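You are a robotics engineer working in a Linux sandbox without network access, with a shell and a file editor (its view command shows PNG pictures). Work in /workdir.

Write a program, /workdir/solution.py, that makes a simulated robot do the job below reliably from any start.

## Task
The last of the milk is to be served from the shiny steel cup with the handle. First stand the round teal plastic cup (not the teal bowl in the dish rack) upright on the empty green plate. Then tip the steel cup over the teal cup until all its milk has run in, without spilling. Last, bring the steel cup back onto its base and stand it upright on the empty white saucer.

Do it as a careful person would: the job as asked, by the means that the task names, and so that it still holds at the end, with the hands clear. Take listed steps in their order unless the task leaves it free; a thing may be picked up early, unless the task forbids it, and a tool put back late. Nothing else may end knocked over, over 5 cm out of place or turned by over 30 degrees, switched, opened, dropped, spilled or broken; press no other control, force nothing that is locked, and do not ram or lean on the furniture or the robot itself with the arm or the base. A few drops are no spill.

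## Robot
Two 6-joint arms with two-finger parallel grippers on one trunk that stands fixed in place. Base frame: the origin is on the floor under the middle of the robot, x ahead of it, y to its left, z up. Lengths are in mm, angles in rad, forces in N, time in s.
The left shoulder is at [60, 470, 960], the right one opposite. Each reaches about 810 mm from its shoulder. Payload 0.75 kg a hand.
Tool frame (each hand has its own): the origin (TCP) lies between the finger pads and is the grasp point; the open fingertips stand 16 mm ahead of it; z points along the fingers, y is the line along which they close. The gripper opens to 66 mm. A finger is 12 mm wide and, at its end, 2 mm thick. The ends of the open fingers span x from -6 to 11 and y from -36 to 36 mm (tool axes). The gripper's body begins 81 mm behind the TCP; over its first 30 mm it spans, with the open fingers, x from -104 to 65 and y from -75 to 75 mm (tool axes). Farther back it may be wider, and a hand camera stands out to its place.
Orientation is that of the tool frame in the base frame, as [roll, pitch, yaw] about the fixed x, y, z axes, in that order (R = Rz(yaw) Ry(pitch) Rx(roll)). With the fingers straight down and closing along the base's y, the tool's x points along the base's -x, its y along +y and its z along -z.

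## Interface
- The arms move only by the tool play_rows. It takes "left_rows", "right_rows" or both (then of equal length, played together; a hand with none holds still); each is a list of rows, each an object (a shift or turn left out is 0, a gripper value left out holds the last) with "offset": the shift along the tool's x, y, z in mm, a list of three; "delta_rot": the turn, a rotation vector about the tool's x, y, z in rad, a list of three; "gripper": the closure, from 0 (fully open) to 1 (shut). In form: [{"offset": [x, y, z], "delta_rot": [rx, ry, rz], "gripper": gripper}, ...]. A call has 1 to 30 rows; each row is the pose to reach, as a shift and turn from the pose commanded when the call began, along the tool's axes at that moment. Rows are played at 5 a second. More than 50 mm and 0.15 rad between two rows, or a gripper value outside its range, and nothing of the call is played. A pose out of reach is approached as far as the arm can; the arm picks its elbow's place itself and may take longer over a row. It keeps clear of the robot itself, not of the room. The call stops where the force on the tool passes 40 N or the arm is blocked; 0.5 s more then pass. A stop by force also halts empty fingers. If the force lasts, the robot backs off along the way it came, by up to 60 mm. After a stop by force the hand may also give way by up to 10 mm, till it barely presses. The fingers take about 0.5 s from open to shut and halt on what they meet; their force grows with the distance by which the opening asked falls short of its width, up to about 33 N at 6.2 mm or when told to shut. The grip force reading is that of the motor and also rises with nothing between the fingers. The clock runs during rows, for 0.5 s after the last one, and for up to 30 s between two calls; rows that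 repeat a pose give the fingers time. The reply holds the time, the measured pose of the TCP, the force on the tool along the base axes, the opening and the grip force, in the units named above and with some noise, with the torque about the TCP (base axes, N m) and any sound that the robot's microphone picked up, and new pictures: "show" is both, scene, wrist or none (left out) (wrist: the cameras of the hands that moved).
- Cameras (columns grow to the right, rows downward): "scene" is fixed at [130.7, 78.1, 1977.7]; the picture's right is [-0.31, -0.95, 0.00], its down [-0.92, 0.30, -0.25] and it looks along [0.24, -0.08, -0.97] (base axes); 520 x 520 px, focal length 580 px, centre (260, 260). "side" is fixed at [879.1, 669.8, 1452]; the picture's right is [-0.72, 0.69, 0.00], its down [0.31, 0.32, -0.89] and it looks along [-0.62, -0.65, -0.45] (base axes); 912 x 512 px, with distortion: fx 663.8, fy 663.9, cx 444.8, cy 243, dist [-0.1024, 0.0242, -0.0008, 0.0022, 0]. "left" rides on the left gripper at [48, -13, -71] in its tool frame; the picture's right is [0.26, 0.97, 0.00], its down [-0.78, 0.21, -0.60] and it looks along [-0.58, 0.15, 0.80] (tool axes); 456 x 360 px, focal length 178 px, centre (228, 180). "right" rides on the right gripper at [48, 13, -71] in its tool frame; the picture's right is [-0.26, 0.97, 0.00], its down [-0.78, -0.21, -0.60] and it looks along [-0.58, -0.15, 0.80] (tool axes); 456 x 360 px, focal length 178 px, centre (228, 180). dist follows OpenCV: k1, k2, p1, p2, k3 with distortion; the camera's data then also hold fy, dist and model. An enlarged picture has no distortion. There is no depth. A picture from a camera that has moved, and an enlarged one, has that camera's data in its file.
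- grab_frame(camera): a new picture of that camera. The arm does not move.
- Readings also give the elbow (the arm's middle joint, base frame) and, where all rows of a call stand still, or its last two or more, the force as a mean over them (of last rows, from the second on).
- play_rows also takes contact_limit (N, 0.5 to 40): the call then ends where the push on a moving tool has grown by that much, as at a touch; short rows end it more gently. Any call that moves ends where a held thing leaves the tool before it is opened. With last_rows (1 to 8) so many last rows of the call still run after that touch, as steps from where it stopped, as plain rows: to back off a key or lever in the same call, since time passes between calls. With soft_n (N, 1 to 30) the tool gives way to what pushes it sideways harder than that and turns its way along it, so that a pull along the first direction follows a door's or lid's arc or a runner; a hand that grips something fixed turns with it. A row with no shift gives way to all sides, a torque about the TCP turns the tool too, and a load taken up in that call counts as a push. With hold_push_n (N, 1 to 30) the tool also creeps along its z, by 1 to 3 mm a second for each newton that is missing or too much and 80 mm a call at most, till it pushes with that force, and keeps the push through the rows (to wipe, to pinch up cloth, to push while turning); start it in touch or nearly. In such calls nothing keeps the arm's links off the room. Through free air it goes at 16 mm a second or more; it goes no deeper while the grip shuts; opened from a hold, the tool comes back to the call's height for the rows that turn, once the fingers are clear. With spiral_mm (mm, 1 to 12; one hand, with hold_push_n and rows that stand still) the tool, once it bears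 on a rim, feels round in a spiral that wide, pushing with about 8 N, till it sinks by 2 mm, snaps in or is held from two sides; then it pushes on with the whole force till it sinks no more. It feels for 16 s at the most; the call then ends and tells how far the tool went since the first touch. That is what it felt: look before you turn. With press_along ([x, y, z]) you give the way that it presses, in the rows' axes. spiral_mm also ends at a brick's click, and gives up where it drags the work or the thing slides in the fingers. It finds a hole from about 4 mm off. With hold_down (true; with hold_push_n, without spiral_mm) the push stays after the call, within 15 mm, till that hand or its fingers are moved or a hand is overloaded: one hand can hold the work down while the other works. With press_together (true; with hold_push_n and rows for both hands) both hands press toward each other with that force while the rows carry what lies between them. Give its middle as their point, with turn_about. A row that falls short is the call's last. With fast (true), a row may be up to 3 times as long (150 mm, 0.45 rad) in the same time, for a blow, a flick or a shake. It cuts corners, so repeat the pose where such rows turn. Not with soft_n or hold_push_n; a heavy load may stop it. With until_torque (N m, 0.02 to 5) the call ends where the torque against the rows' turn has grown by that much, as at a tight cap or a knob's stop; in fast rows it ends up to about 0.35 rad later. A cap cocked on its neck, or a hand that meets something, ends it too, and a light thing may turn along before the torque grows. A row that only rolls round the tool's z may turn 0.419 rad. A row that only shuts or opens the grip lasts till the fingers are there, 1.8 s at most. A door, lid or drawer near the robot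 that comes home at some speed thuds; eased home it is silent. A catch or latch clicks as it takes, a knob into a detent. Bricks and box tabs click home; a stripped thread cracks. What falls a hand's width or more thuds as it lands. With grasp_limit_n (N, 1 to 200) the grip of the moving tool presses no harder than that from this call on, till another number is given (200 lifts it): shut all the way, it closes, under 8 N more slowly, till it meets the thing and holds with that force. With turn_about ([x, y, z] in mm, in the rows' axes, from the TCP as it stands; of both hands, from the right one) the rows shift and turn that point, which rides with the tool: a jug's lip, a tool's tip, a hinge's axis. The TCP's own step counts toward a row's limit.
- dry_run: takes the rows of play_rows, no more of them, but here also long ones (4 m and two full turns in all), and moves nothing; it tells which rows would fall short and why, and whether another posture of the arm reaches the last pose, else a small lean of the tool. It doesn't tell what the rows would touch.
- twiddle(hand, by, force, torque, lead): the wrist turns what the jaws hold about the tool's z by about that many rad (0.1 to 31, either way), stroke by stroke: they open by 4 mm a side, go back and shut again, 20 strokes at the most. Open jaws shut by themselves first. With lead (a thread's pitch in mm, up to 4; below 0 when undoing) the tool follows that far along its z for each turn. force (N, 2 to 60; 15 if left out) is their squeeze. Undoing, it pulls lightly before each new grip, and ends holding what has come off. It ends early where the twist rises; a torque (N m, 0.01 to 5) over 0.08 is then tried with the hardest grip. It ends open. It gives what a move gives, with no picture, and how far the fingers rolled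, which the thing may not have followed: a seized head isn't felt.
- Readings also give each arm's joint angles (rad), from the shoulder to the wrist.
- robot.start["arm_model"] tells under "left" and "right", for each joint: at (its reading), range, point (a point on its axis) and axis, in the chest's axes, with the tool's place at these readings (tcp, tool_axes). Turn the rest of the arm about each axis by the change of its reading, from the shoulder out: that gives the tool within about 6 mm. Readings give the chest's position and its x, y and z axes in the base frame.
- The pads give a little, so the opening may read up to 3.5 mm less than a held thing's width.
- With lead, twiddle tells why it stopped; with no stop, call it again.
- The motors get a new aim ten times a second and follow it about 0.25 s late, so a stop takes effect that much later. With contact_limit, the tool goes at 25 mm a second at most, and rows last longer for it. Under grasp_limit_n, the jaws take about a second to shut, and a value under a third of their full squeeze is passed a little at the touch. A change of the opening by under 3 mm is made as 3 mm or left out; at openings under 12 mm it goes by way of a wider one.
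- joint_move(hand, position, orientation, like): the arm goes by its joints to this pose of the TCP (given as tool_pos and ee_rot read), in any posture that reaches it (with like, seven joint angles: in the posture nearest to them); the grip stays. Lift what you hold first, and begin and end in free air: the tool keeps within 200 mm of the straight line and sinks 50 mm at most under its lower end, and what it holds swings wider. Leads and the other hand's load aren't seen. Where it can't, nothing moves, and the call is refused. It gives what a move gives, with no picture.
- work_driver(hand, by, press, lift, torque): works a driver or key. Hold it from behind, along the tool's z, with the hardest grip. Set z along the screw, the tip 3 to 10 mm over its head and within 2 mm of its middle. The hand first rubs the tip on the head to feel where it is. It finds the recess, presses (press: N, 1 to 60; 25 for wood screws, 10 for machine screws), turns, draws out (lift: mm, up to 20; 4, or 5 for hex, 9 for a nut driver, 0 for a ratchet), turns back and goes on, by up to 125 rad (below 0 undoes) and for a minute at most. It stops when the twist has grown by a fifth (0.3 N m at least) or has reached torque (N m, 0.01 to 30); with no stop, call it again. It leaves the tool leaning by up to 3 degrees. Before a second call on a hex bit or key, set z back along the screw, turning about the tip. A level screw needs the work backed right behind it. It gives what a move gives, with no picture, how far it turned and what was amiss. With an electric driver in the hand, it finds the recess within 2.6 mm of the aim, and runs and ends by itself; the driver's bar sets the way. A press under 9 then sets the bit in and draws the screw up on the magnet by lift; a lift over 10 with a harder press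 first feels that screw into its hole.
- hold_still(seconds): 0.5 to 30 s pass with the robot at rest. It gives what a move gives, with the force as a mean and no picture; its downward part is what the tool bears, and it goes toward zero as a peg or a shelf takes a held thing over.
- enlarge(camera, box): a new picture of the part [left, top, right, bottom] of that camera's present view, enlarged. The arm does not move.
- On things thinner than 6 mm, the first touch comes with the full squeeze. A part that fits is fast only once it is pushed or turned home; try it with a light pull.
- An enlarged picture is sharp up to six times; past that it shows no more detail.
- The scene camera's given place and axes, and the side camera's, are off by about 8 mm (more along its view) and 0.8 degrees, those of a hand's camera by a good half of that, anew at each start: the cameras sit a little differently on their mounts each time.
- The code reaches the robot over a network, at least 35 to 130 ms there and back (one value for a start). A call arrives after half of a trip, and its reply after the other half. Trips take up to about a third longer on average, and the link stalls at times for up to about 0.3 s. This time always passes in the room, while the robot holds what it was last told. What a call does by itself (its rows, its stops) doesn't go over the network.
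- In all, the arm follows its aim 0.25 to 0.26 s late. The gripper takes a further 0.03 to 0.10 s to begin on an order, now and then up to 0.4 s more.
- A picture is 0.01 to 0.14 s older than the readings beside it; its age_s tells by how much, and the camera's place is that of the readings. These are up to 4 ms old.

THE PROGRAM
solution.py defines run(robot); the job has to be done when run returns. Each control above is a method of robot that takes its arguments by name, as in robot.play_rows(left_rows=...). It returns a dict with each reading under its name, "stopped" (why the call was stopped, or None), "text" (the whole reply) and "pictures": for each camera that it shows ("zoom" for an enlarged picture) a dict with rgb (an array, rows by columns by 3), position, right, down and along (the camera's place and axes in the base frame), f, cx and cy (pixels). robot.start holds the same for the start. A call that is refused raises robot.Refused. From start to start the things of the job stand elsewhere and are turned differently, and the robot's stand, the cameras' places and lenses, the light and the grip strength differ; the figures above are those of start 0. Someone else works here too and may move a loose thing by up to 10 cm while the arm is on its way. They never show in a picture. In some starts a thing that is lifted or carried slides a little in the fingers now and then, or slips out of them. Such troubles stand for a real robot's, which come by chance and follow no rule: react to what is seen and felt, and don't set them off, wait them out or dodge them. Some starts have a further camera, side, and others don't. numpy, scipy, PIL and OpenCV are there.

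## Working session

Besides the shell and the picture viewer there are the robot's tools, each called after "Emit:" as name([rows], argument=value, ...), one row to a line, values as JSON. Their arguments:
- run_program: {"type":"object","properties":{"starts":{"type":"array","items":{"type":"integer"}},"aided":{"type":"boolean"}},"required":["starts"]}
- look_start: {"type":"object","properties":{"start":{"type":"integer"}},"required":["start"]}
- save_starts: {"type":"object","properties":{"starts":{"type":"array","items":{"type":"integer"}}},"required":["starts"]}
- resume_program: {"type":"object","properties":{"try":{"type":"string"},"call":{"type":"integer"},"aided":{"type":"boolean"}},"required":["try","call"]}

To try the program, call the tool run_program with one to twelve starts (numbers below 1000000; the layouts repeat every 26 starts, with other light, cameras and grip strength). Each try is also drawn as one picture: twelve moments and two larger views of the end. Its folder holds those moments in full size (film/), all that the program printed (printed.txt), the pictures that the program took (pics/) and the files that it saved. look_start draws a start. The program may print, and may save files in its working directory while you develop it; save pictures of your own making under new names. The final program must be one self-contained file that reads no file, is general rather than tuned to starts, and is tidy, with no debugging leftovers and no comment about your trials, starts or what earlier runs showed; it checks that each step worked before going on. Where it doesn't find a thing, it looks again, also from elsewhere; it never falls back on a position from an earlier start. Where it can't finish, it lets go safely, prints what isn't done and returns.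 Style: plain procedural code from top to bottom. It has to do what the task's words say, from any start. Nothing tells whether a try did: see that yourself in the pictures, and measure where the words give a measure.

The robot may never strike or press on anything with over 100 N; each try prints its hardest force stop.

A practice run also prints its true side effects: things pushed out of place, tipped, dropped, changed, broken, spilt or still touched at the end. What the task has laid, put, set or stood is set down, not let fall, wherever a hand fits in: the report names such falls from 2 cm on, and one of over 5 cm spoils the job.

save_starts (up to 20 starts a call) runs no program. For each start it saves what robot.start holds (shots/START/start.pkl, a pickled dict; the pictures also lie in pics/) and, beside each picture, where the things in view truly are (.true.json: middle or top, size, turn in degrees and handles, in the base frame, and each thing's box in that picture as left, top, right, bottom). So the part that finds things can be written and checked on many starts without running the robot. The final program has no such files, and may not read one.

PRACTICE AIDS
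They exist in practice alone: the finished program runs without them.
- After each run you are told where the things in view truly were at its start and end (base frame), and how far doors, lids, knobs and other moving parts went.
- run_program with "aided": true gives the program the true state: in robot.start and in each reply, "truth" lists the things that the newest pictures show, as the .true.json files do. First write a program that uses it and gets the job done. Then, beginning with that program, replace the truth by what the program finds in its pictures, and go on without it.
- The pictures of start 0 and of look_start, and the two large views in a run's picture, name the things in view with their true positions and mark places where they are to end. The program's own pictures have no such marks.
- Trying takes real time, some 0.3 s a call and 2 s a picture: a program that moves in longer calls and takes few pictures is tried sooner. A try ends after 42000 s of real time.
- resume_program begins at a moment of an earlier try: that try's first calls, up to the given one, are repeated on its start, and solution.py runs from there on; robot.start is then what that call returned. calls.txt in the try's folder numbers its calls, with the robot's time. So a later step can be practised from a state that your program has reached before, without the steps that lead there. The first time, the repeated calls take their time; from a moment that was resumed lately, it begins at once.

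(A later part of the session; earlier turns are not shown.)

```bash
cd /workdir && ls dev runs | tail -80 && md5sum dev/prog_c11.py solution.py && wc -l dev/p1.py dev/p2.py dev/p3.py dev/prog_c11.py
```

```text
047_start63
047_start66
048_start66
049_start66
050_start66
051_start104
051_start107
051_start109
051_start112
051_start114
051_start115
051_start123
051_start124
051_start125
051_start126
051_start128
051_start129
052_start129
053_start129
054_start131
054_start134
054_start136
054_start137
054_start139
054_start142
054_start143
054_start145
054_start149
054_start152
054_start154
054_start155
055_start155
056_start155
057_start142
058_start155
059_start142
059_start152
059_start155
059_start158
059_start161
059_start164
059_start170
059_start172
059_start173
059_start174
059_start177
059_start179
060_start1040
060_start1041
060_start1043
060_start1044
060_start1046
060_start1047
060_start1049
060_start1050
060_start1051
060_start1053
060_start1055
060_start1059
061_start52002
061_start52008
061_start52012
061_start52014
061_start52016
061_start52017
061_start52018
061_start52020
061_start52022
061_start52023
061_start52024
061_start52025
062_start52020
063_start52020
064_start52020
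065_start170
065_start173
065_start174
065_start179
066_start52020
067_start52020
f4d9e4af5b74f7959d947c1ffe2a637d  dev/prog_c11.py
5bedde333aaad9a66a28b166661a7350  solution.py
   388 dev/p1.py
   443 dev/p2.py
   705 dev/p3.py
  1492 dev/prog_c11.py
  3028 total
```

```bash
cd /workdir && ls runs/067_start52020 && cat runs/067_start52020/printed.txt | cut -c1-260 | tail -60
```

```text
calls.txt
film
film.png
log.pkl
out.txt
pics
printed.txt
solution.py
Not done: the steel cup has been emptied, but no milk is to be seen in the teal cup.
```

```bash
cd /workdir && cut -c1-220 runs/067_start52020/out.txt | head -120
```

```text
[   0.0 c0] clear_hands 
[ 207.6 c1]    shut 7.1
[ 207.6 c1] right_pot
[ 207.6 c1] post_watch 
[ 211.5 c2]   -> left [ 365.1    2.  1143.1] q=[-45.3  18.2  62.5 -37.6  67.1  52.8]
[ 211.5 c3]    !! SWUNG #0 0.55 29 true  54
[ 223.8 c5]    !! SWUNG #1 0.54 37 true  78
[ 236.8 c7]    !! SWUNG #2 0.55 83 true  106
[ 250.0 c9]    !! SWUNG #3 0.62 21 true  77
[ 262.6 c11]    !! SWUNG #4 0.57 71 true  59
[ 276.0 c13]    !! SWUNG #5 0.82 27 true  28
[ 289.7 c15]   #6 peek righted true [ 424.  -138.8] foot 1001.0 yaw -153 tilt 9 | held [ 435.3 -145.3 1002. ] yaw -157 lean [ 0. -0.]
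[ 289.7 c15]    !! RIGHTED  -153 tilt 9 believed 0 6.5
[ 293.6 c16] carry [458.4  40.5 962. ] yaw -147 lean [0. 0.]
[ 304.9 c21]   -> [458.3  41.3 962.1] yaw -147 lean [ 0.4 -0.1] opening 6.5
[ 304.9 c21] put_down [458.4  40.5 900. ] yaw -147 lean [0. 0.]
[ 324.4 c46]   #7 peek before letgo true [448.6  45.6] foot 891.0 yaw -144 tilt 10 | held [461.9  42.4 894.2] yaw -147 lean [ 0.5 -0.7]
[ 324.4 c46] let_go [461.9  42.4 894.2] yaw -147 lean [ 0.5 -0.7]
[ 334.1 c53]    shut 0.0
[ 337.5 c56]   #8 peek after letgo  | held 
[ 337.5 c56]    !! LETGO  -144 tilt 10 ->  -144 tilt 0
[ 344.1 c59]   #9 find scene plate 0.60 [ 353.3 -197.7  919.2] yaw -75 lean [-0.3  0.2] moved [ 8.3 -3.7 19.2] true [ 345. -194.] foot 900.0 yaw -105 tilt 0
[ 344.1 c59] overlook 
[ 347.9 c61]   #10 align_scene right plate 0.69 [ 343.3 -191.4  896.4] yaw -75 lean [-0.1  0.3] moved [-11.6  10.6  -3.6] true [ 345. -194.] foot 900.0 yaw -105 tilt 0
[ 352.3 c63]   #11 still_there scene plate 0.59 [ 354.3 -201.5  909.4] yaw -75 lean [-0.8 -0.2] moved [-0.6  0.5  4.4] true [ 345. -194.] foot 900.0 yaw -105 tilt 0
[ 352.3 c64]   #12 find scene saucer 0.96 [327.2 122.3 918.4] yaw -75 lean [ 0.1 -0.1] moved [-1.8  4.3 18.4] true [329. 118.] foot 900.0 yaw -151 tilt 0
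[ 352.3 c65]   #13 find scene cup 0.79 [ 347.5 -187.9  931.2] yaw -129 lean [ 0.4 -0.3] moved [ 0.5  4.1 21.2] true [ 347. -192.] foot 909.0 yaw -115 tilt 0
[ 352.3 c66]   #14 find scene pot 0.55 [460.1  53.5 903.8] yaw -145 lean [-1.1 -0.2] moved [-1.9 11.1  3.8] true [457.6  51.6] foot 900.0 yaw -144 tilt 0
[ 352.3 c66] take right pot side=1 q=[ 37.4  43.5  65.7  76.4  69.4 -26.4]
[ 352.3 c66] overlook 
[ 358.9 c68]   #15 closer_look right pot 0.64 [459.2  55.5 894.7] yaw -142 lean [-1.6  0.3] moved [-0.6  1.9 -5.3] true [457.6  51.6] foot 900.0 yaw -144 tilt 0
[ 364.0 c70]   #16 closer_look right pot 0.62 [461.4  54.6 907. ] yaw -142 lean [-0.5 -1. ] moved [ 2.2 -0.9 12.3] true [457.6  51.6] foot 900.0 yaw -144 tilt 0
[ 366.1 c72]   #17 closer_look right pot 0.59 [462.2  58.3 905.5] yaw -140 lean [-0.8 -2.8] moved [ 0.8  3.7 -1.5] true [457.6  51.6] foot 900.0 yaw -144 tilt 0
[ 370.5 c76]   #18 closer_look right pot 0.59 [461.8  57.8 906. ] yaw -140 lean [-0.2 -2.6] moved [-0.4 -0.5  0.5] true [457.6  51.6] foot 900.0 yaw -144 tilt 0
[ 375.1 c79]    shut 4.7
[ 375.1 c79]   -> opening 4.7 level 4.0 grasp off [0.3 0.  0.7]
[ 375.1 c79] slide [448.9  46.6 900. ] yaw -140 lean [0. 0.]
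[ 376.8 c80]   -> [449.3  47.4 904.1] yaw -140 lean [ 0.5 -0.2] opening 4.7
[ 376.8 c80] pour 
[ 376.8 c80] carry [ 329.7 -205.1 1003. ] yaw -157 lean [0. 0.]
[ 400.3 c93]   -> [ 328.9 -205.2 1004. ] yaw -157 lean [ 0.3 -0.3] opening 3.7
[ 400.3 c93] post_watch 
[ 404.3 c94]   -> left [ 346.7  -24.  1103.1] q=[-48.5  20.2  67.2 -39.6  61.9  57.1]
[ 404.3 c94] guide 
[ 404.3 c95]   #19 guide left pot 0.64 [ 317.3 -214.3  999.2] yaw -157 lean [0.  2.2] moved [-11.1  -8.6  -0.2] true [ 320.4 -208.7] foot 996.0 yaw -149 tilt 4
[ 404.3 c96]   #20 guide left cup 0.86 [ 349.9 -192.3  910.5] yaw -136 lean [ 0.1 -3.8] moved [-0.9  3.7  0.5] true [ 347. -192.] foot 909.0 yaw -115 tilt 0
[ 404.3 c96]   -> place [ 347.2 -182.7  908.1] held [ 320.3 -206.4  998.3] yaw -157 lean [-0.  6.]
[ 404.3 c96] tip to (42, 24)
[ 410.1 c97] guide 
[ 410.1 c98]   #21 guide left pot 0.69 [ 274.3 -197.8 1011.7] yaw -170 lean [-5.  38.4] moved [2.5 3.5 3.7] true [ 290. -195.] foot 983.0 yaw -164 tilt 40
[ 410.1 c99]   #22 still_there left cup 0.88 [ 350.8 -193.   911.6] yaw -135 lean [-0.  -3.9] moved [ 0.9 -0.7  1.2] true [ 347. -192.] foot 909.0 yaw -115 tilt 0
[ 410.1 c99]   -> place [ 343.1 -180.5  905.4] held [ 273.8 -188.7 1010.6] yaw -170 lean [-5.1 42.2]
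[ 412.0 c100] tip to (56, 12)
[ 414.6 c101] guide 
[ 414.6 c102]   #23 guide left pot 0.73 [ 263.9 -193.6 1000.7] yaw -178 lean [-2.7 51.9] moved [1.1 1.2 0.2] true [ 288. -189.] foot 968.0 yaw -172 tilt 52
[ 414.6 c103]   #24 still_there left cup 0.87 [ 350.3 -191.3  912.7] yaw -136 lean [ 0.1 -3.7] moved [0.4 1.  2.2] true [ 347. -192.] foot 909.0 yaw -115 tilt 0
[ 414.6 c103]   -> place [ 341.9 -180.2  906.7] held [ 261.4 -184.3 1001.4] yaw -178 lean [-2.8 55.7]
[ 414.6 c103] tip to (66, 8)
[ 417.5 c104] guide 
[ 417.5 c105]   #25 guide left pot 0.69 [ 260.9 -186.6  997.5] yaw 179 lean [ 2.4 61.7] moved [0.7 4.  0.5] true [ 291. -185.] foot 959.0 yaw -174 tilt 62
[ 417.5 c106]   #26 still_there left cup 0.83 [ 350.8 -192.6  911.6] yaw -136 lean [ 0.2 -4. ] moved [ 0.9 -0.3  1.1] true [ 347. -192.] foot 909.0 yaw -115 tilt 0
[ 417.5 c106]   -> place [ 342.2 -180.2  907.2] held [ 258.5 -177.2  998.7] yaw 179 lean [ 2.4 65.5]
[ 417.5 c106] tip to (86, 7)
[ 421.4 c107] guide 
[ 421.4 c108]   #27 guide left pot 0.64 [ 259.4 -193.6  991.4] yaw 171 lean [11.2 80.8] moved [ -5.6 -15.7  -9.9] true [ 305. -180.] foot 957.0 yaw -171 tilt 82
[ 421.4 c109]   #28 still_there left cup 0.80 [ 350.3 -191.6  912.5] yaw -136 lean [ 0.1 -3.6] moved [0.4 0.7 2.1] true [ 347. -192.] foot 909.0 yaw -115 tilt 0
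[ 421.4 c109]   -> place [ 348.6 -169.9  915.8] held [ 263.7 -170.3 1003. ] yaw 171 lean [11.6 84.5]
[ 421.4 c109] tip to (102, 8)
[ 424.7 c110] guide 
[ 424.7 c111]   #29 guide left pot 0.72 [ 281.7 -171.1 1011.8] yaw 172 lean [12.8 90.7] moved [ 8.5  5.5 -1.8] true [ 324. -169.] foot 962.0 yaw -38 tilt 98
[ 424.7 c112]   #30 still_there left cup 0.79 [ 350.  -191.7  912.9] yaw -136 lean [-0.2 -3.5] moved [0.1 0.6 2.4] true [ 347. -192.] foot 909.0 yaw -115 tilt 0
[ 424.7 c112]   -> place [ 344.2 -180.9  910.1] held [ 282.7 -161.5 1014.7] yaw 171 lean [13.4 94.4]
[ 424.7 c112] tip to (121, 18)
[ 428.7 c113] guide 
[ 428.7 c114]   #31 guide left pot 0.67 [ 293.6 -170.3 1050.6] yaw 163 lean [ 37.7 116.1] moved [ 3.1 12.   5.9] true [ 338. -181.] foot 967.0 yaw -21 tilt 123
[ 428.7 c115]   #32 still_there left cup 0.83 [ 350.4 -191.6  913.3] yaw -135 lean [-0.  -4.1] moved [0.5 0.8 2.8] true [ 347. -192.] foot 909.0 yaw -115 tilt 0
[ 428.7 c115]   -> place [ 342.6 -181.   912.1] held [ 295.6 -159.6 1055.3] yaw 161 lean [ 40.6 118.9]
[ 435.9 c118] tip to (np.float64(120.58508920343334), 30)
[ 437.3 c119] tip to (0, 50)
[ 444.8 c121] stand_on saucer
[ 448.8 c122] carry [328.6 122.2 971. ] yaw -127 lean [0. 0.]
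[ 459.5 c126]   -> [329.1 124.3 971.7] yaw -127 lean [-0.5 -0.3] opening 3.1
[ 459.5 c126] post_watch 
[ 465.0 c127]   -> left [ 358.7  266.3 1100.6] q=[-14.6  -0.6  91.1 -37.7  94.4  96.6]
[ 465.0 c127] guide 
[ 465.0 c128]   #33 guide left pot 0.76 [330.3 116.9 968.6] yaw -126 lean [ 5.6 -1.5] moved [ 1.9 -7.5  3.5] true [331.1 118.2] foot 966.0 yaw -128 tilt 3
[ 465.0 c129]   #34 guide left saucer 0.96 [329.6 115.8 897.5] yaw -75 lean [-0.1 -1.2] moved [ 1.  -6.4 -2.5] true [329. 118.] foot 900.0 yaw -151 tilt 0
[ 465.0 c129]   -> place [326.1 132.2 902.9] held [328.1 132.7 973.6] yaw -127 lean [ 5.7 -0.3]
[ 470.0 c131] guide 
[ 470.0 c132]   #35 guide left pot 0.63 [328.9 113.7 921.2] yaw -128 lean [-1.  -0.5] moved [-0.4 -2.5 -0.8] true [329.3 122. ] foot 923.0 yaw -129 tilt 3
[ 470.0 c133]   #36 still_there left saucer 0.92 [330.  115.2 897.6] yaw -75 lean [-0.1 -1.2] moved [ 0.3 -0.6  0.1] true [329. 118.] foot 900.0 yaw -151 tilt 0
[ 470.0 c133]   -> place [326.2 133.6 903. ] held [325.8 130.9 926.3] yaw -128 lean [-1.   0.7]
[ 470.0 c133] put_down [326.2 133.6 913. ] yaw -127 lean [0. 0.]
[ 477.9 c142]   #37 peek before letgo true [329.3 126. ] foot 909.0 yaw -129 tilt 0 | held [326.4 136.6 909.5] yaw -127 lean [ 1.1 -0.1]
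[ 477.9 c142] let_go [326.4 136.6 909.5] yaw -127 lean [ 1.1 -0.1]
[ 487.4 c149]    shut 0.0
[ 490.4 c152]   #38 peek after letgo  | held 
[ 490.4 c152]    !! LETGO  -129 tilt 0 ->  -131 tilt 0
[ 490.4 c153]   #39 stand_on left pot 0.71 [331.6 125.3 906.9] yaw -129 lean [ 2.8 -1.3] moved [ 2.2  9.5 -0.6] true [331.8 126.6] foot 909.0 yaw -131 tilt 0
[ 490.4 c153] clear_hands 
[ 501.4 c156]   #40 find scene plate 0.60 [ 344.6 -189.7  919.3] yaw -75 lean [-0.3  0.1] moved [-1.7  4.3 19.3] true [ 345. -194.] foot 900.0 yaw -105 tilt 0
[ 501.4 c157]   #41 find scene saucer 0.84 [327.1 122.4 919.2] yaw -75 lean [0.2 0.3] moved [-1.5  0.2 19.2] true [329. 118.] foot 900.0 yaw -151 tilt 0
[ 501.4 c158]   #42 find scene cup 0.78 [ 346.7 -188.2  923.3] yaw -175 lean [0.4 0.5] moved [-4.1  7.8 13.3] true [ 347. -192.] foot 909.0 yaw -115 tilt 0
[ 501.4 c159]   #43 find scene pot 0.57 [330.8 128.1 910.8] yaw -132 lean [-1.7  0.4] moved [ 4.4 -8.5  0.8] true [331.8 126.6] foot 909.0 yaw -131 tilt 0
[ 501.4 c160] PRINT Not done: the steel cup has been emptied, but no milk is to be seen in the teal cup.
[ 501.4 c160] end; pictures 40
```

View /workdir/runs/067_start52020/film.png

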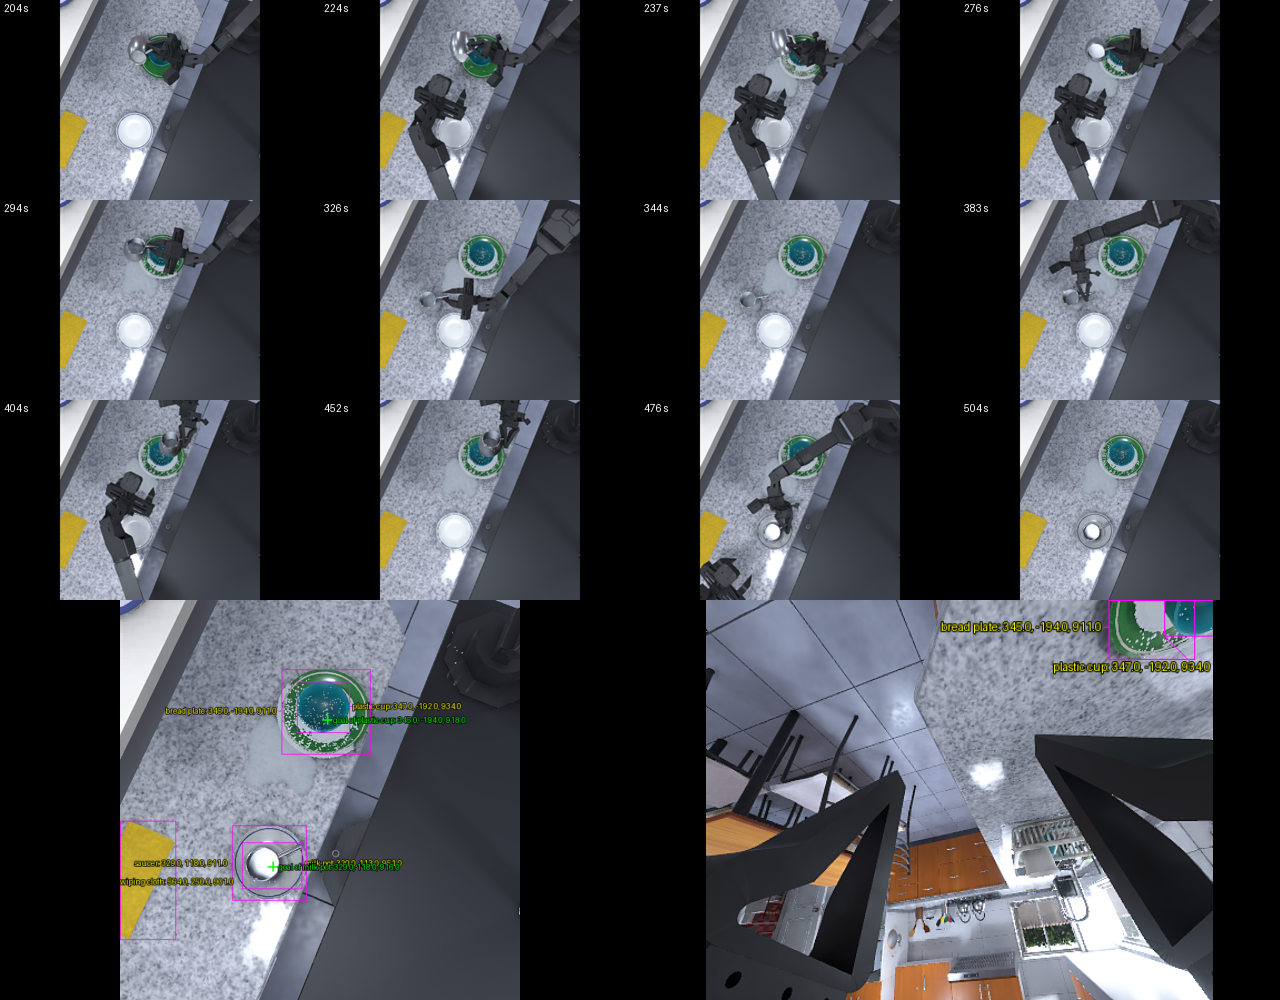

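```bash
cd /workdir && cat dev/p3.py
```

```text
# ---------------------------------------------------------------- grasps and plans

def rim_grip(kind, around, side, flip, slant, depth, radius, lead, price):
    """One finger inside the wall and one outside; the slant leans the hand along the wall for a longer reach."""
    (low_r, low_z), (top_r, top_z) = SHAPES[kind]["outline"][-2:]
    out, along, slant = compass(around), side * compass(around + np.pi / 2), np.radians(slant)
    down = unit((low_r - top_r) * out + (low_z - top_z) * UP)
    tip = top_z * UP + radius * out + depth * down + lead * along
    grasp = frame(tip, np.cos(slant) * down + np.sin(slant) * along, flip * np.cross(down, along))
    return {"kind": kind, "grasp": grasp @ shift([-2.5, 0, -16]), "way": (depth + 22) * down,
            "opening": 30.0 if kind == "cup" else 26.0, "side": 0, "roll": 0, "cost": price}


def handle_grip(side, swing=-0.1, pitch=POURING_PITCH):
    """One finger through the handle to bear its top bar, the other on it. Side 1 has the pot to the hand's right."""
    fingers = np.cos(pitch) * compass(side * (swing - np.pi / 2)) - np.sin(pitch) * UP
    grasp = frame(np.array([52.2, 0, 74.9]), fingers, np.cross(fingers, HANDLE[1] - HANDLE[0]))
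    return {"kind": "pot", "grasp": grasp @ shift(7 * UP), "way": 48 * fingers, "opening": 24.0,
            "side": side, "roll": side * (pitch == POURING_PITCH), "cost": 4 * (swing + 0.1) ** 2}


def rim_grips(kind):
    grips = [rim_grip(kind, around, side, flip, *shape) for around in np.radians(np.arange(0, 360, 15))
             for shape in RIM_GRIPS[kind] for side in ((1, -1) if shape[0] else (1,)) for flip in (1, -1)]
    return [grip for grip in grips if grip["grasp"][2, 0] < 0.3]


def pouring_grips():
    return [handle_grip(side, swing) for side in (1, -1) for swing in SWINGS[:-1]]


def turning_grips():
    steep = [handle_grip(side, swing, pitch) for side in (1, -1) for swing in SWINGS for pitch in TURNING_PITCHES]
    return rim_grips("pot") + steep


def approach(grip, thing):
    """The tool's poses on its way in: for a close look, at the ready and in the grasp."""
    ready = thing @ shift(-grip["way"]) @ grip["grasp"]
    back = 55 if grip["kind"] == "cup" else 32
    return [raised(ready @ shift(-back * UP), 10), ready, thing @ grip["grasp"]]


def own(grip):
    return ("pot", "handle") if grip["kind"] == "pot" else ("cup",)


def taking_cost(hand, grip, thing):
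    tools = approach(grip, thing)
    if inverse(hand, tools[-1])[3] * grip["roll"] < -0.8:
        return np.inf
    price = grip["cost"] + cost(hand, tools, own(grip) if grip["side"] else (grip["kind"],), grip["opening"])
    if price < np.inf:
        view = moved_camera(state["lens"][hand], tools[1])
        rim = project(view, at(thing, circle(*SHAPES[grip["kind"]]["outline"][-1], n=24)))
        price += 3 * np.mean(np.any((rim < 0) | (rim > view["rgb"].shape[1::-1]), axis=1)) ** 2
        price += 4 * max(1 - min(slack(inverse(hand, tool))[2] for tool in tools[1:]) / 0.4, 0) ** 2
        price += 2 * max(1 - min(room(*balls(hand, tool), own(grip)) for tool in tools) / 30, 0) ** 2
        price += sum(other == hand and steps(tool, tools[-1], 30, 0.2) == 1 for other, tool in state["failed"])
    return price


def ways_to_take(grips):
    """(cost, hand, grip) for those of the grips that an arm can take now, the cheapest first."""
    options = [(taking_cost(hand, grip, world[grip["kind"]]), hand, grip) for hand in SIDE for grip in grips]
    return sorted((o for o in options if o[0] < np.inf), key=lambda o: o[0])


def holding_cost(hand, grip, things):
    """The cost of holding the thing up in these poses. To pour, the forearm has to stay rolled to one side."""
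    tools, spare = [T @ grip["grasp"] for T in things], -overload(hand, grip, things)
    joints = np.array([inverse(hand, tool) for tool in tools])
    if spare < 0 or np.min(joints[:, 3] * grip["roll"]) < 0:
        return np.inf
    stretch = max(1 - joints[:, 2].min(), 0) / (0.4 if grip["kind"] == "cup" else 0.15)
    return cost(hand, tools, own(grip), grip["opening"]) + max(1 - spare / 25, 0) ** 2 + stretch ** 2


def in_clear_area(place):
    """The counter is known to be clear only among the places where the job's things have been seen."""
    hull = cv2.convexHull(np.float32(state["area"]))
    return place[0] > 330 and cv2.pointPolygonTest(hull, place[:2].tolist(), True) > -40


def sliding_cost(hand, grip, start, goal):
    way = between(start, goal, 25, 0.3)
    if min(body_room("pot", T) for T in way) < min(8, body_room("pot", start) - 1):
        return np.inf
    tools = [T @ grip["grasp"] for T in [start] + way] + [approach(grip, goal)[1]]
    return cost(hand, tools, own(grip), grip["opening"])


def lifting_place(hand, grip, pot, margin=6):
    """The cost and the pose to which a far pot is first drawn along the counter, so that the shoulder can lift it."""
    for far in range(0, 200, 15):
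        options = []
        for way in SLIDES:
            place = pot[:3, 3] + far * compass(way)
            goal = upright(place, yaw(pot) + bearing(place - SHOULDER[hand]) - bearing(pot[:3, 3] - SHOULDER[hand]))
            spare = -overload(hand, grip, [goal])
            if spare > margin and (far == 0 or in_clear_area(place)):
                options.append((far / 70 + sliding_cost(hand, grip, pot, goal) - min(spare, 20) / 200, goal))
        if cheapest(options)[1] is not None:
            return cheapest(options)
    return np.inf, None


def best_stand(hand, grip, dish):
    """The cost and the pose of the thing when it is stood in a dish, turned as suits the arm."""
    thing, place, options = world[grip["kind"]], world[dish][:3, 3] + WELL * UP, []
    straight = yaw(thing) - bearing(thing[:3, 3] - SHOULDER[hand]) + bearing(place - SHOULDER[hand])
    for swing in np.radians(np.arange(-180, 180, 12) if grip["side"] else np.arange(-84, 85, 12)):
        T = upright(place, straight + swing)
        options.append((holding_cost(hand, grip, [T, raised(T, 45)]) + (0.02 if grip["side"] else 0.2) * swing ** 2, T))
    return cheapest(options)


def tipped(grasp, cup, heading, tilt, gap):
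    """The pot's pose with its lip just past the cup's middle, that gap over its rim, and the gripper off the plate."""
    T = turn(-np.radians(tilt) * Y)
    T = turn((heading - bearing((T @ grasp)[:3, 2])) * UP) @ T
    place = cup + LIP_AHEAD * np.cross(UP, T[:3, 1]) - at(T, LIP)
    place[2] = cup[2] + max(SHAPES["cup"]["outline"][-1][1] + gap - at(T, skin("pot", 24))[:, 2].min(),
                            27 - np.min(at(T @ grasp, GRIPPER[:, :3])[:, 2] - GRIPPER[:, 3]))
    return shift(place) @ T


def pour_poses(grip, cup, heading):
    return [tipped(grip["grasp"], cup, heading, tilt, gap) for tilt, gap, _ in POUR[:3] + POUR[4:]]


def best_pour(hand, grip):
    """The cost of pouring, and the heading of the hand for it."""
    cup = world["cup"][:3, 3]
    headings = bearing(cup - SHOULDER[hand]) + grip["side"] * np.radians(np.arange(16, 95, 8))
    return cheapest((holding_cost(hand, grip, pour_poses(grip, cup, heading)), heading) for heading in headings)


def serving_cost(hand, grip):
    """The cost of what is left to do once the pot is held by its handle. The other hand can take over after pouring."""
    stand = best_stand(hand, grip, "saucer")[0]
    return stand if state["poured"] else best_pour(hand, grip)[0] + min(stand, 6)


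def serving_costs():
    return {(hand, side): serving_cost(hand, handle_grip(side)) for hand in SIDE for side in (1, -1)}


def free_places(kind):
    """Poses near where the thing stood in which it would touch nothing, each with a cost for how much they differ."""
    thing = world[kind]
    here = np.r_[thing[:2, 3], COUNTER]
    others = [here + far * compass(way) for way in SLIDES for far in (45, 90, 135, 200)]
    for place in [here] + [place for place in others if in_clear_area(place)]:
        for swing in np.radians(np.arange(-168, 170, 12)):
            goal = upright(place, yaw(thing) + swing)
            if body_room(kind, goal) > min(14, body_room(kind, thing) - 1):
                yield 0.15 * swing ** 2 + apart(goal, thing) / 250, goal


def with_outlook(places):
    """Adds to each of the pot's places the cost of going on from there."""
    later = serving_costs()
    for change, goal in places:
        prices = []
        for (hand, side), rest in later.items():
            grip = handle_grip(side)
            taking = taking_cost(hand, grip, goal) + max(overload(hand, grip, [goal]) + 10, 0) / 30
            reach = (goal[:3, 3] - SHOULDER[hand])[:2]
            half_way = 8 - 3 * np.cos(yaw(goal) - bearing(reach) - 2.25 * side) + max(np.hypot(*reach) - 640, 0) / 30
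            prices.append(min(rest, 30) + min(taking, half_way))
        yield change + min(prices), goal


def turning_plan():
    """The cheapest way to turn the pot on the counter till its handle is at hand: cost, and hand, grip and goal."""
    takes = ways_to_take(turning_grips())[:80]
    goals = list(with_outlook(place for place in free_places("pot") if place[0] > 0))
    plans = [(first + rest, hand, grip, goal) for first, hand, grip in takes for rest, goal in goals]
    best = (np.inf, None)
    for bound, hand, grip, goal in sorted(plans, key=lambda plan: plan[0]):
        if bound >= best[0]:
            break
        if slack(inverse(hand, goal @ grip["grasp"])).min() > 0:
            best = cheapest([best, (bound + sliding_cost(hand, grip, world["pot"], goal), (hand, grip, goal))])
    return best


# ---------------------------------------------------------------- taking, carrying and putting down

def closer_look(hand, kind, thing, reach, turned):
    """The thing as the hand's own camera sees it, provided that it stands about as was thought."""
    tilt, strict = (0.06, 1.0) if reach > 20 else (0.045, 0.88)
    seen = sight(hand, kind, thing, reach, turned, tilt, strict=strict)
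    if seen is None and not turned:
        seen = sight(hand, kind, thing, reach, True, tilt)
    if seen is None or tilt_of(seen) > 11:
        state["missed"].append(kind)
        raise Trouble(f"the {NAMES[kind]} is not where it was")
    if apart(seen, thing) > 50 or kind == "pot" and np.cos(yaw(seen) - yaw(thing)) < np.cos(0.35):
        note(kind, seen)
        state["fresh"] = kind
        raise Trouble(f"the {NAMES[kind]} does not stand as it did")
    return seen


def home_in(hand, kind, seen, tool, reach, tolerances):
    """Looks from a tool pose, given in the thing's axes, and again from the corrected one, till two looks agree."""
    for within in tolerances:
        settle(hand, seen @ tool, max(tolerances[0], 3.5))
        before, seen = seen, closer_look(hand, kind, seen, reach, True)
        if np.linalg.norm(middle(kind, seen) - middle(kind, before)) < within:
            return seen
    raise Trouble(f"the looks at the {NAMES[kind]} do not agree")


def seat_handle(hand):
    """Shuts the fingers on the handle, and anew further in or out if their opening shows that it lies badly."""
    open_to(hand, 0, grasp_limit_n=200)
    for _ in range(3):
        short = min((opening_of(hand) - SEATED) / SPREAD, 14)
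        if abs(short) < 5 or opening_of(hand) < EMPTY:
            return
        open_to(hand, 17)
        line(hand, tool_pose(hand) @ shift(short * UP), 3)
        open_to(hand, 0)
    if opening_of(hand) > SEATED + 2.5:
        raise Trouble("the finger does not get well through the handle")


def take(hand, grip):
    """Goes in by three looks, each nearer than the last, and closes the fingers."""
    kind, origin = grip["kind"], world[grip["kind"]]
    state["stood"].discard(kind)
    state["failed"].append((hand, origin @ grip["grasp"]))
    overlook([hand], middle(kind, origin), 250)
    seen = closer_look(hand, kind, origin, 45, False)
    seen = upright(seen[:3, 3], yaw(seen))
    skew = turn((yaw(origin) - yaw(seen)) * UP if kind == "cup" else 0 * UP)
    look, ready, _ = approach(grip, skew)
    for _ in range(3):
        if room(*balls(hand, seen @ look, 66.0), own(grip)) < 30:
            look = raised(look, 10)
    travel(hand, seen @ look)
    seen = home_in(hand, kind, seen, look, 32, (11, 11, 14))
    open_to(hand, grip["opening"])
    state["retreat"] = (hand, -0.3 * seen[:3, :3] @ skew[:3, :3] @ grip["way"])
    line(hand, seen @ ready, 10)
    if kind == "cup" and ready[2, 2] > -0.8:
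        # So near and so low, the camera sees too little of the wide rim to do more than tell that it is still there.
        settle(hand, seen @ ready)
        closer_look(hand, kind, seen, 12, True)
    else:
        seen = home_in(hand, kind, seen, ready, 12, (2.5, 2.5, 3.5, 5))
    thing = seen @ skew
    tool = thing @ grip["grasp"]
    state["retreat"] = (hand, -thing[:3, :3] @ grip["way"])
    line(hand, shift(0.3 * state["retreat"][1]) @ tool, 7)
    line(hand, tool, 4)
    settle(hand, tool, 3.5)
    if grip["side"]:
        seat_handle(hand)
    else:
        open_to(hand, 0, grasp_limit_n=14 if kind == "cup" else 200)
    tool = tool_pose(hand)
    thing = turn_about(tool[:3, 3], -lean(thing)) @ thing
    state["held"] = dict(grip, hand=hand, grasp=inv(thing) @ tool, level=thing[2, 3] - origin[2, 3])
    state["held"].update(width=opening_of(hand), aloft=False, sag=0, righted=False)
    state["retreat"] = None
    check_hold()


def holding():
    return opening_of(state["held"]["hand"]) > EMPTY


def check_hold():
    """A handle that has slid may let the pot sag. It is gripped anew if the milk has not yet begun to run."""
    held = state["held"]
    if not holding():
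        raise Trouble(f"the {NAMES[held['kind']]} is not in the fingers")
    if held["side"] and not held["sag"] and abs(opening_of(held["hand"]) - held["width"]) > 1.2:
        held["sag"] = SAG
        if not state["poured"] and tilt_of(held_pose()) < 72:
            raise Trouble("the steel cup has slid in the fingers")


def headroom(thing):
    """How far the held thing and its arm would stay from all else, with the thing in this pose."""
    held = state["held"]
    thing = raised(thing, -held["level"] - held["sag"])
    return min(body_room(held["kind"], thing), clearance(held["hand"], thing @ held["grasp"], own(held)))


def slide(goal):
    """Moves the held pot along the counter; by the rim just clear of it where the arm can, since dragging tips it."""
    held, start = state["held"], held_pose()
    first, last = (raised(T, 0 if held["side"] else 10) for T in (start, raised(goal, held["level"])))
    way = between(start, first, 4, 1) + between(first, last, 4, 0.04)
    trace(held["hand"], [T @ held["grasp"] for T in way])
    note("pot", held_pose())
    check_hold()


def lift(goal):
    """Raises what is held a little at a time, as the arm takes up its weight, and feels that the grip still holds."""
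    held = state["held"]
    held["aloft"] = True
    for _ in range(steps(held_pose(), goal, 5 * RISE, 0.1) + 6):
        way = between(held_pose(), goal, RISE, 0.02)
        if len(way) < 4:
< truncated lines 313-373 >
...)
            raise Trouble("the steel cup still hangs on the finger")
    else:
        open_to(hand, held["opening"] + 2)
    back_off()


def lower(spot):
    """Lowers what is held in small steps till the arm no longer sinks, and takes the push off again.

    Friction also stalls the arm, so the higher it is, the more steps have to stall. A rim tilts before it stalls one.
    """
    held = state["held"]
    hand = held["hand"]
    sink, depth = (1.4, 32) if held["side"] else (2.3, 2 if held["kind"] == "cup" else 18)
    line(hand, raised(spot, max(held_pose()[2, 3] - spot[2, 3] - 11, -2)) @ held["grasp"], 4)
    stalled = 0.0
    for _ in range(40):
        before = held_pose()[2, 3]
        if stalled > np.clip(2 + (before - spot[2, 3]) / 5, 2.4, 6) or before < spot[2, 3] - depth:
            break
        try:
            line(hand, shift(-3 * UP) @ tool_pose(hand), 3)
        except Stopped:
            return
        stalled = max(stalled + 1 - max(before - held_pose()[2, 3], 0) / sink, 0)
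    play(hand, [{"offset": (2.5 * stalled * tool_pose(hand)[2, :3]).tolist()}])


def put_down(spot):
    """Makes the thing stand before letting go. A pot that hangs askew lands early, and rights itself when loosened."""
    held = state["held"]
    lower(spot)
    if held["side"] and held["sag"] and held_pose()[2, 3] > spot[2, 3] + 9:
        open_to(held["hand"], 17)
        line(held["hand"], spot @ held["grasp"], 3)
        open_to(held["hand"], 0)
        lower(spot)
    note(held["kind"], held_pose())
    let_go()


def put_back():
    """Stands what is held on the counter, near where it was taken from, so that the job can go on from there."""
    held = state["held"]
    hand, kind, thing = held["hand"], held["kind"], held_pose()
    if not held["aloft"]:
        put_down(upright(thing[:3, 3], yaw(thing)))
        return
    places = free_places(kind)
    options = [(price + holding_cost(hand, held, [goal, raised(goal, LIFT)]), goal)
               for price, goal in (with_outlook(places) if kind == "pot" else places)]
    best = (np.inf, world[kind])
    for price, goal in sorted(options, key=lambda o: o[0]):
        if price < best[0]:
            way = [raised(T, LIFT) @ held["grasp"] for T in between(raised(thing, -held["level"]), goal, 100, 0.6)]
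            best = min(best, (price + cost(hand, way, own(held), held["opening"]), goal), key=lambda o: o[0])
    spot = raised(best[1], held["level"])
    carry(raised(spot, LIFT + held["sag"]))
    put_down(spot)


# ---------------------------------------------------------------- one hand's camera guides the other hand

def post_watch(things, point, away=np.zeros(3)):
    """Brings the free hand's camera to where it will see the held thing in these poses; if it can, not along away."""
    held = state["held"]
    eye, options = OTHER[held["hand"]], []
    points, radii = map(np.concatenate, zip(*(balls(held["hand"], T @ held["grasp"]) for T in things)))
    for heading in bearing(point - SHOULDER[eye]) + np.radians(np.arange(-75, 76, 15)):
        for pitch, distance in ((0.7, 280), (0.9, 280), (1.1, 280), (0.7, 340), (0.9, 340), (0.6, 420), (0.8, 420)):
            tool = looking(eye, heading, pitch, point, distance)
            mine, my_radii = balls(eye, tool, 66.0)
            if np.min(np.linalg.norm(mine[:, None] - points, axis=2) - my_radii[:, None] - radii) < 50:
                continue
            ray = unit(at(tool, state["lens"][eye]["position"]) - point)
            aside = np.linalg.norm(np.cross(points - point, ray), axis=1) - radii
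            hidden = np.sum(np.maximum(1 - aside[(points - point) @ ray > 30] / 70, 0) ** 2) / len(things)
            price = hidden + distance / 200 + abs(pitch - 0.85) + max(compass(heading) @ away, 0)
            options.append((price + cost(eye, [tool], opening=66.0), tool))
    tool = cheapest(options)[1]
    if tool is None:
        raise Trouble("the free hand finds no place to watch from")
    travel(eye, tool)
    state["watch"] = None


def guide(base, place):
    """Sees how the held thing lies to its base, which the holding arm takes to be at place.

    Corrects the grasp for how the thing has turned in the fingers, and returns the corrected place.
    """
    held, thing, known = state["held"], held_pose(), state["watch"]
    eye, kind = OTHER[held["hand"]], held["kind"]
    guess = raised(thing, -held["level"]) if known is None else standing(known) @ shift(-place) @ thing
    reach, strict = (65, 1.0) if known is None else (20, 0.75)
    for _ in range(2):
        seen = sight(eye, kind, guess, reach, kind == "pot", 0.12, strict=strict)
        if seen is not None:
            break
        state["missed"].append(kind)
    else:
        held["sag"] = SAG
        raise Trouble(f"the {NAMES[kind]} is not seen in the hand")
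    if known is None:
        known = state["watch"] = sight(eye, base, world[base], 55, behind=(kind, seen), strict=0.85)
    elif not still_there(eye, base, known, (kind, seen)):
        known = None
    if known is None:
        moved = search_round(eye, base, world[base][:2, 3], 140)
        if moved is not None:
            note(base, moved)
        raise Trouble(f"the {NAMES[base]} is not where it was")
    relative, tool = inv(standing(known)) @ seen, tool_pose(held["hand"])
    if kind == "cup":
        relative = relative @ turn((yaw(thing) - yaw(relative)) * UP)
    thing = turn_about(tool[:3, 3], rotation(relative @ inv(thing))) @ thing
    held["grasp"] = inv(thing) @ tool
    place = thing[:3, 3] - relative[:3, 3]
    # A picture tells least about the distance along its view, so that is weighed against the height the arm reads.
    ray = unit(middle(kind, seen) - lens(eye)["position"])
    miss = place[2] - world[base][2, 3] - held["level"]
    if abs(miss) > 32:
        raise Trouble(f"the {NAMES[kind]} is not seen where the hand holds it")
    return place - ray * miss * ray[2] / (ray[2] ** 2 + 0.8)


def right_pot():
    """A pot that has slid swings about the finger. The free hand's camera sees how far, and the wrist rolls it back.

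    What lean is then left is too little to tip it over when it is stood down, so it counts as upright.
    """
    held, thing = state["held"], held_pose()
    hand, eye = held["hand"], OTHER[held["hand"]]
    held["righted"], seen, away = True, None, thing[:3, 0]
    for _ in range(6):
        tool = tool_pose(hand)
        fingers = tool[:3, 3] - held["level"] * UP
        if seen is None:
            post_watch([held_pose()], fingers - 35 * UP, 3 * away)
            away = tool_pose(eye)[:3, 2]
        seen = sight_swung(eye, thing, fingers)
        if seen is None:
            continue
        seen = inv(tool) @ seen
        roll = (bearing(tool[2, :3]) - bearing(seen[:3, 2]) + np.pi) % (2 * np.pi) - np.pi
        if abs(roll) < 0.2:
            return
        line(hand, tool @ turn(np.clip(roll, -0.6, 0.6) * UP), 5, 0.04)
        pot = upright(tool[:3, 3], yaw(tool @ turn(roll * UP) @ seen)) @ shift(-HANDLE_CORNER)
        held["grasp"] = inv(pot) @ tool_pose(hand)


def stand_on(dish):
    """Stands what is held in the middle of a dish, and checks that it stays there."""
    held = state["held"]
    hand, kind = held["hand"], held["kind"]
    park(OTHER[hand])
    spot = best_stand(hand, held, dish)[1]
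    if spot is None:
        raise Trouble(f"the {hand} arm does not reach the {NAMES[dish]}")
    place = world[dish][:3, 3] + held["level"] * UP
    carry(upright(place + (52 + held["sag"] / 2) * UP, yaw(spot)))
    post_watch([spot, raised(spot, 40 + held["sag"] / 2)], spot[:3, 3] + 40 * UP)
    within = 8 if kind == "cup" else 3.5
    for _ in range(5):
        place = guide(dish, place)
        spot = upright(place + WELL * UP, yaw(spot))
        if steps(held_pose(), raised(spot, 15), within + 2, 0.06) == 1 and apart(held_pose(), spot) < within:
            break
        across = raised(spot, max(held_pose()[2, 3] - spot[2, 3] - 12, 15))
        way = between(held_pose(), across, 6, 0.04) + between(across, raised(spot, 15), 6, 1)
        trace(hand, [T @ held["grasp"] for T in way])
        settle(hand, raised(spot, 15) @ held["grasp"])
    put_down(spot)
    guess = standing(state["watch"]) @ upright(WELL * UP, yaw(spot))
    seen = sight(OTHER[hand], kind, guess, 25, kind == "pot", strict=0.85)
    if seen is None or seen[:3, 2] @ guess[:3, 2] < np.cos(0.2) or apart(seen, guess) > 0.7 * LEEWAY[kind]:
        raise Trouble(f"the {NAMES[kind]} is not seen upright in the middle of the {NAMES[dish]}")
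    state["stood"].add(kind)


# ---------------------------------------------------------------- the job

def tip(cup, heading, start, end, rows):
    """Goes evenly from one (tilt, gap) over the cup to another."""
    held = state["held"]
    stages = np.linspace(start, end, rows + 1)[1:]
    trace(held["hand"], [tipped(held["grasp"], cup, heading, *stage) @ held["grasp"] for stage in stages])
    check_hold()


def pour():
    """Tips the pot low over the cup, briskly enough for a steady stream, till well past where it is empty."""
    held = state["held"]
    hand, heading = held["hand"], best_pour(held["hand"], held)[1]
    if heading is None:
        raise Trouble(f"the {hand} arm does not reach the teal cup")
    poses = pour_poses(held, world["cup"][:3, 3], heading)
    cup = world["cup"][:3, 3] + held["level"] * UP
    carry(raised(poses[0], held["level"]))
    post_watch(poses, world["cup"][:3, 3] + 80 * UP, np.cross(UP, poses[2][:3, 1]))
    cup = guide("cup", cup)
    try:
        for start, end in zip(POUR, POUR[1:]):
            poses = pour_poses(held, world["cup"][:3, 3], heading)
            if start[0] < 70 and min(clearance(hand, T @ held["grasp"], own(held)) for T in poses) < 0:
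                raise Trouble("the steel cup has turned in the fingers")
            tip(cup, heading, start[:2], end[:2], end[2])
            cup = guide("cup", cup)
            if not 70 < end[0] < 115:
                settle(hand, tipped(held["grasp"], cup, heading, *end[:2]) @ held["grasp"], 3)
        state["reading"] = state["robot"].hold_still(seconds=4)
        state["poured"] = tilt_of(held_pose()) > 112
    finally:
        if holding():
            tilt = tilt_of(held_pose())
            tip(cup, heading, (tilt, 12), (tilt, 30), 4)
            tip(cup, heading, (tilt, 30), (0, 50), int(tilt / 4) + 1)
    if not state["poured"]:
        raise Trouble("the steel cup was not tipped far enough")


def cup_to_plate():
    takes = ways_to_take(rim_grips("cup"))[:40]
    choice = cheapest((price + best_stand(hand, grip, "plate")[0], (hand, grip)) for price, hand, grip in takes)[1]
    if choice is None:
        raise Trouble("neither arm reaches both the teal cup and the green plate")
    take(*choice)
    stand_on("plate")


def serve():
    """Takes the pot by its handle, pours if that is still to do and stands it on the saucer; or first turns it."""
    options = [(taking + lifting_place(hand, grip, world["pot"])[0] + serving_cost(hand, grip), (hand, grip))
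               for taking, hand, grip in ways_to_take(pouring_grips())]
    price, choice = cheapest(options)
    if price > min(serving_costs().values()) + 1.5:
        turning_price, turning = turning_plan()
        if turning_price + 1.5 + state["turns"] < price:
            hand, grip, goal = turning
            take(hand, grip)
            state["turns"] += 1
            slide(goal)
            put_back()
            return
    if choice is None:
        raise Trouble("neither arm can take the steel cup and do the rest with it")
    take(*choice)
    held = state["held"]
    pot = raised(held_pose(), -held["level"])
    places = [lifting_place(held["hand"], held, pot, margin) for margin in (6, -8)]
    nearer = cheapest((price + 2 * k, place) for k, (price, place) in enumerate(places))[1]
    if nearer is None:
        raise Trouble("the steel cup stands too far away to be lifted")
    if apart(nearer, pot) > 5:
        slide(nearer)
    if not state["poured"]:
        pour()
    stand_on("saucer")


def clear_hands():
    """Puts back what is still held and takes both hands away from the things."""
    held = state["held"]
    if held:
        open_to(held["hand"], 0)
        if holding():
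            if held["side"] and held["sag"] and held["aloft"] and not held["righted"]:
                right_pot()
            park(OTHER[held["hand"]])
            put_back()
        else:
            let_go()
    if state["retreat"]:
        back_off()
    for hand in SIDE:
        park(hand)


def undone():
    checks = [(stands_on("cup", "plate"), "the teal cup does not stand on the green plate"),
              (state["poured"], "the milk is not poured"),
              (stands_on("pot", "saucer"), "the steel cup does not stand on the saucer")]
    return [words for done, words in checks if not done]


def give_up(robot):
    """Lets go as safely as can be: where it is held, if the thing can't be put back."""
    for attempt in range(4):
        try:
            if attempt > 1 and state["held"]:
                thing = held_pose()
                put_down(upright(np.r_[thing[:2, 3], COUNTER + state["held"]["level"]], yaw(thing)))
            clear_hands()
            return
        except (Trouble, robot.Refused) as trouble:
            print("The hands are not yet clear, because", trouble)


def run(robot):
    world.clear()
    state.update(robot=robot, reading=robot.start, held=None, retreat=None, watch=None, poured=False, turns=0)
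    state.update(area=[], missed=[], failed=[], stood=set(), fresh=None, aligned=False, strength=STRENGTH)
    state["drift"] = {hand: np.zeros(6) for hand in SIDE}
    state["lens"] = {hand: moved_camera(robot.start["pictures"][hand], inv(tool_pose(hand))) for hand in SIDE}
    state["lens"]["scene"] = robot.start["pictures"]["scene"]
    uncalibrated = list(SIDE)
    for _ in range(20):
        try:
            while uncalibrated:
                calibrate(uncalibrated.pop())
            clear_hands()
            for kind in ("plate", "saucer", "cup", "pot"):
                if kind != state["fresh"]:
                    find(kind)
            state.update(fresh=None, area=state["area"] + [T[:2, 3] for T in world.values()])
            if not stands_on("cup", "plate"):
                cup_to_plate()
            elif undone():
                serve()
            elif milk_in_cup():
                print("Done: the milk is in the teal cup on the green plate, and the steel cup stands on the saucer.")
                return
            else:
                print("Not done: the steel cup has been emptied, but no milk is to be seen in the teal cup.")
                return
        except (Trouble, robot.Refused) as trouble:
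            print("Trying again, because", trouble)
        if len(state["missed"]) > 11:
            break
    give_up(robot)
    print("Not done:", "; ".join(undone()) or "the last look at the result is missing")
```

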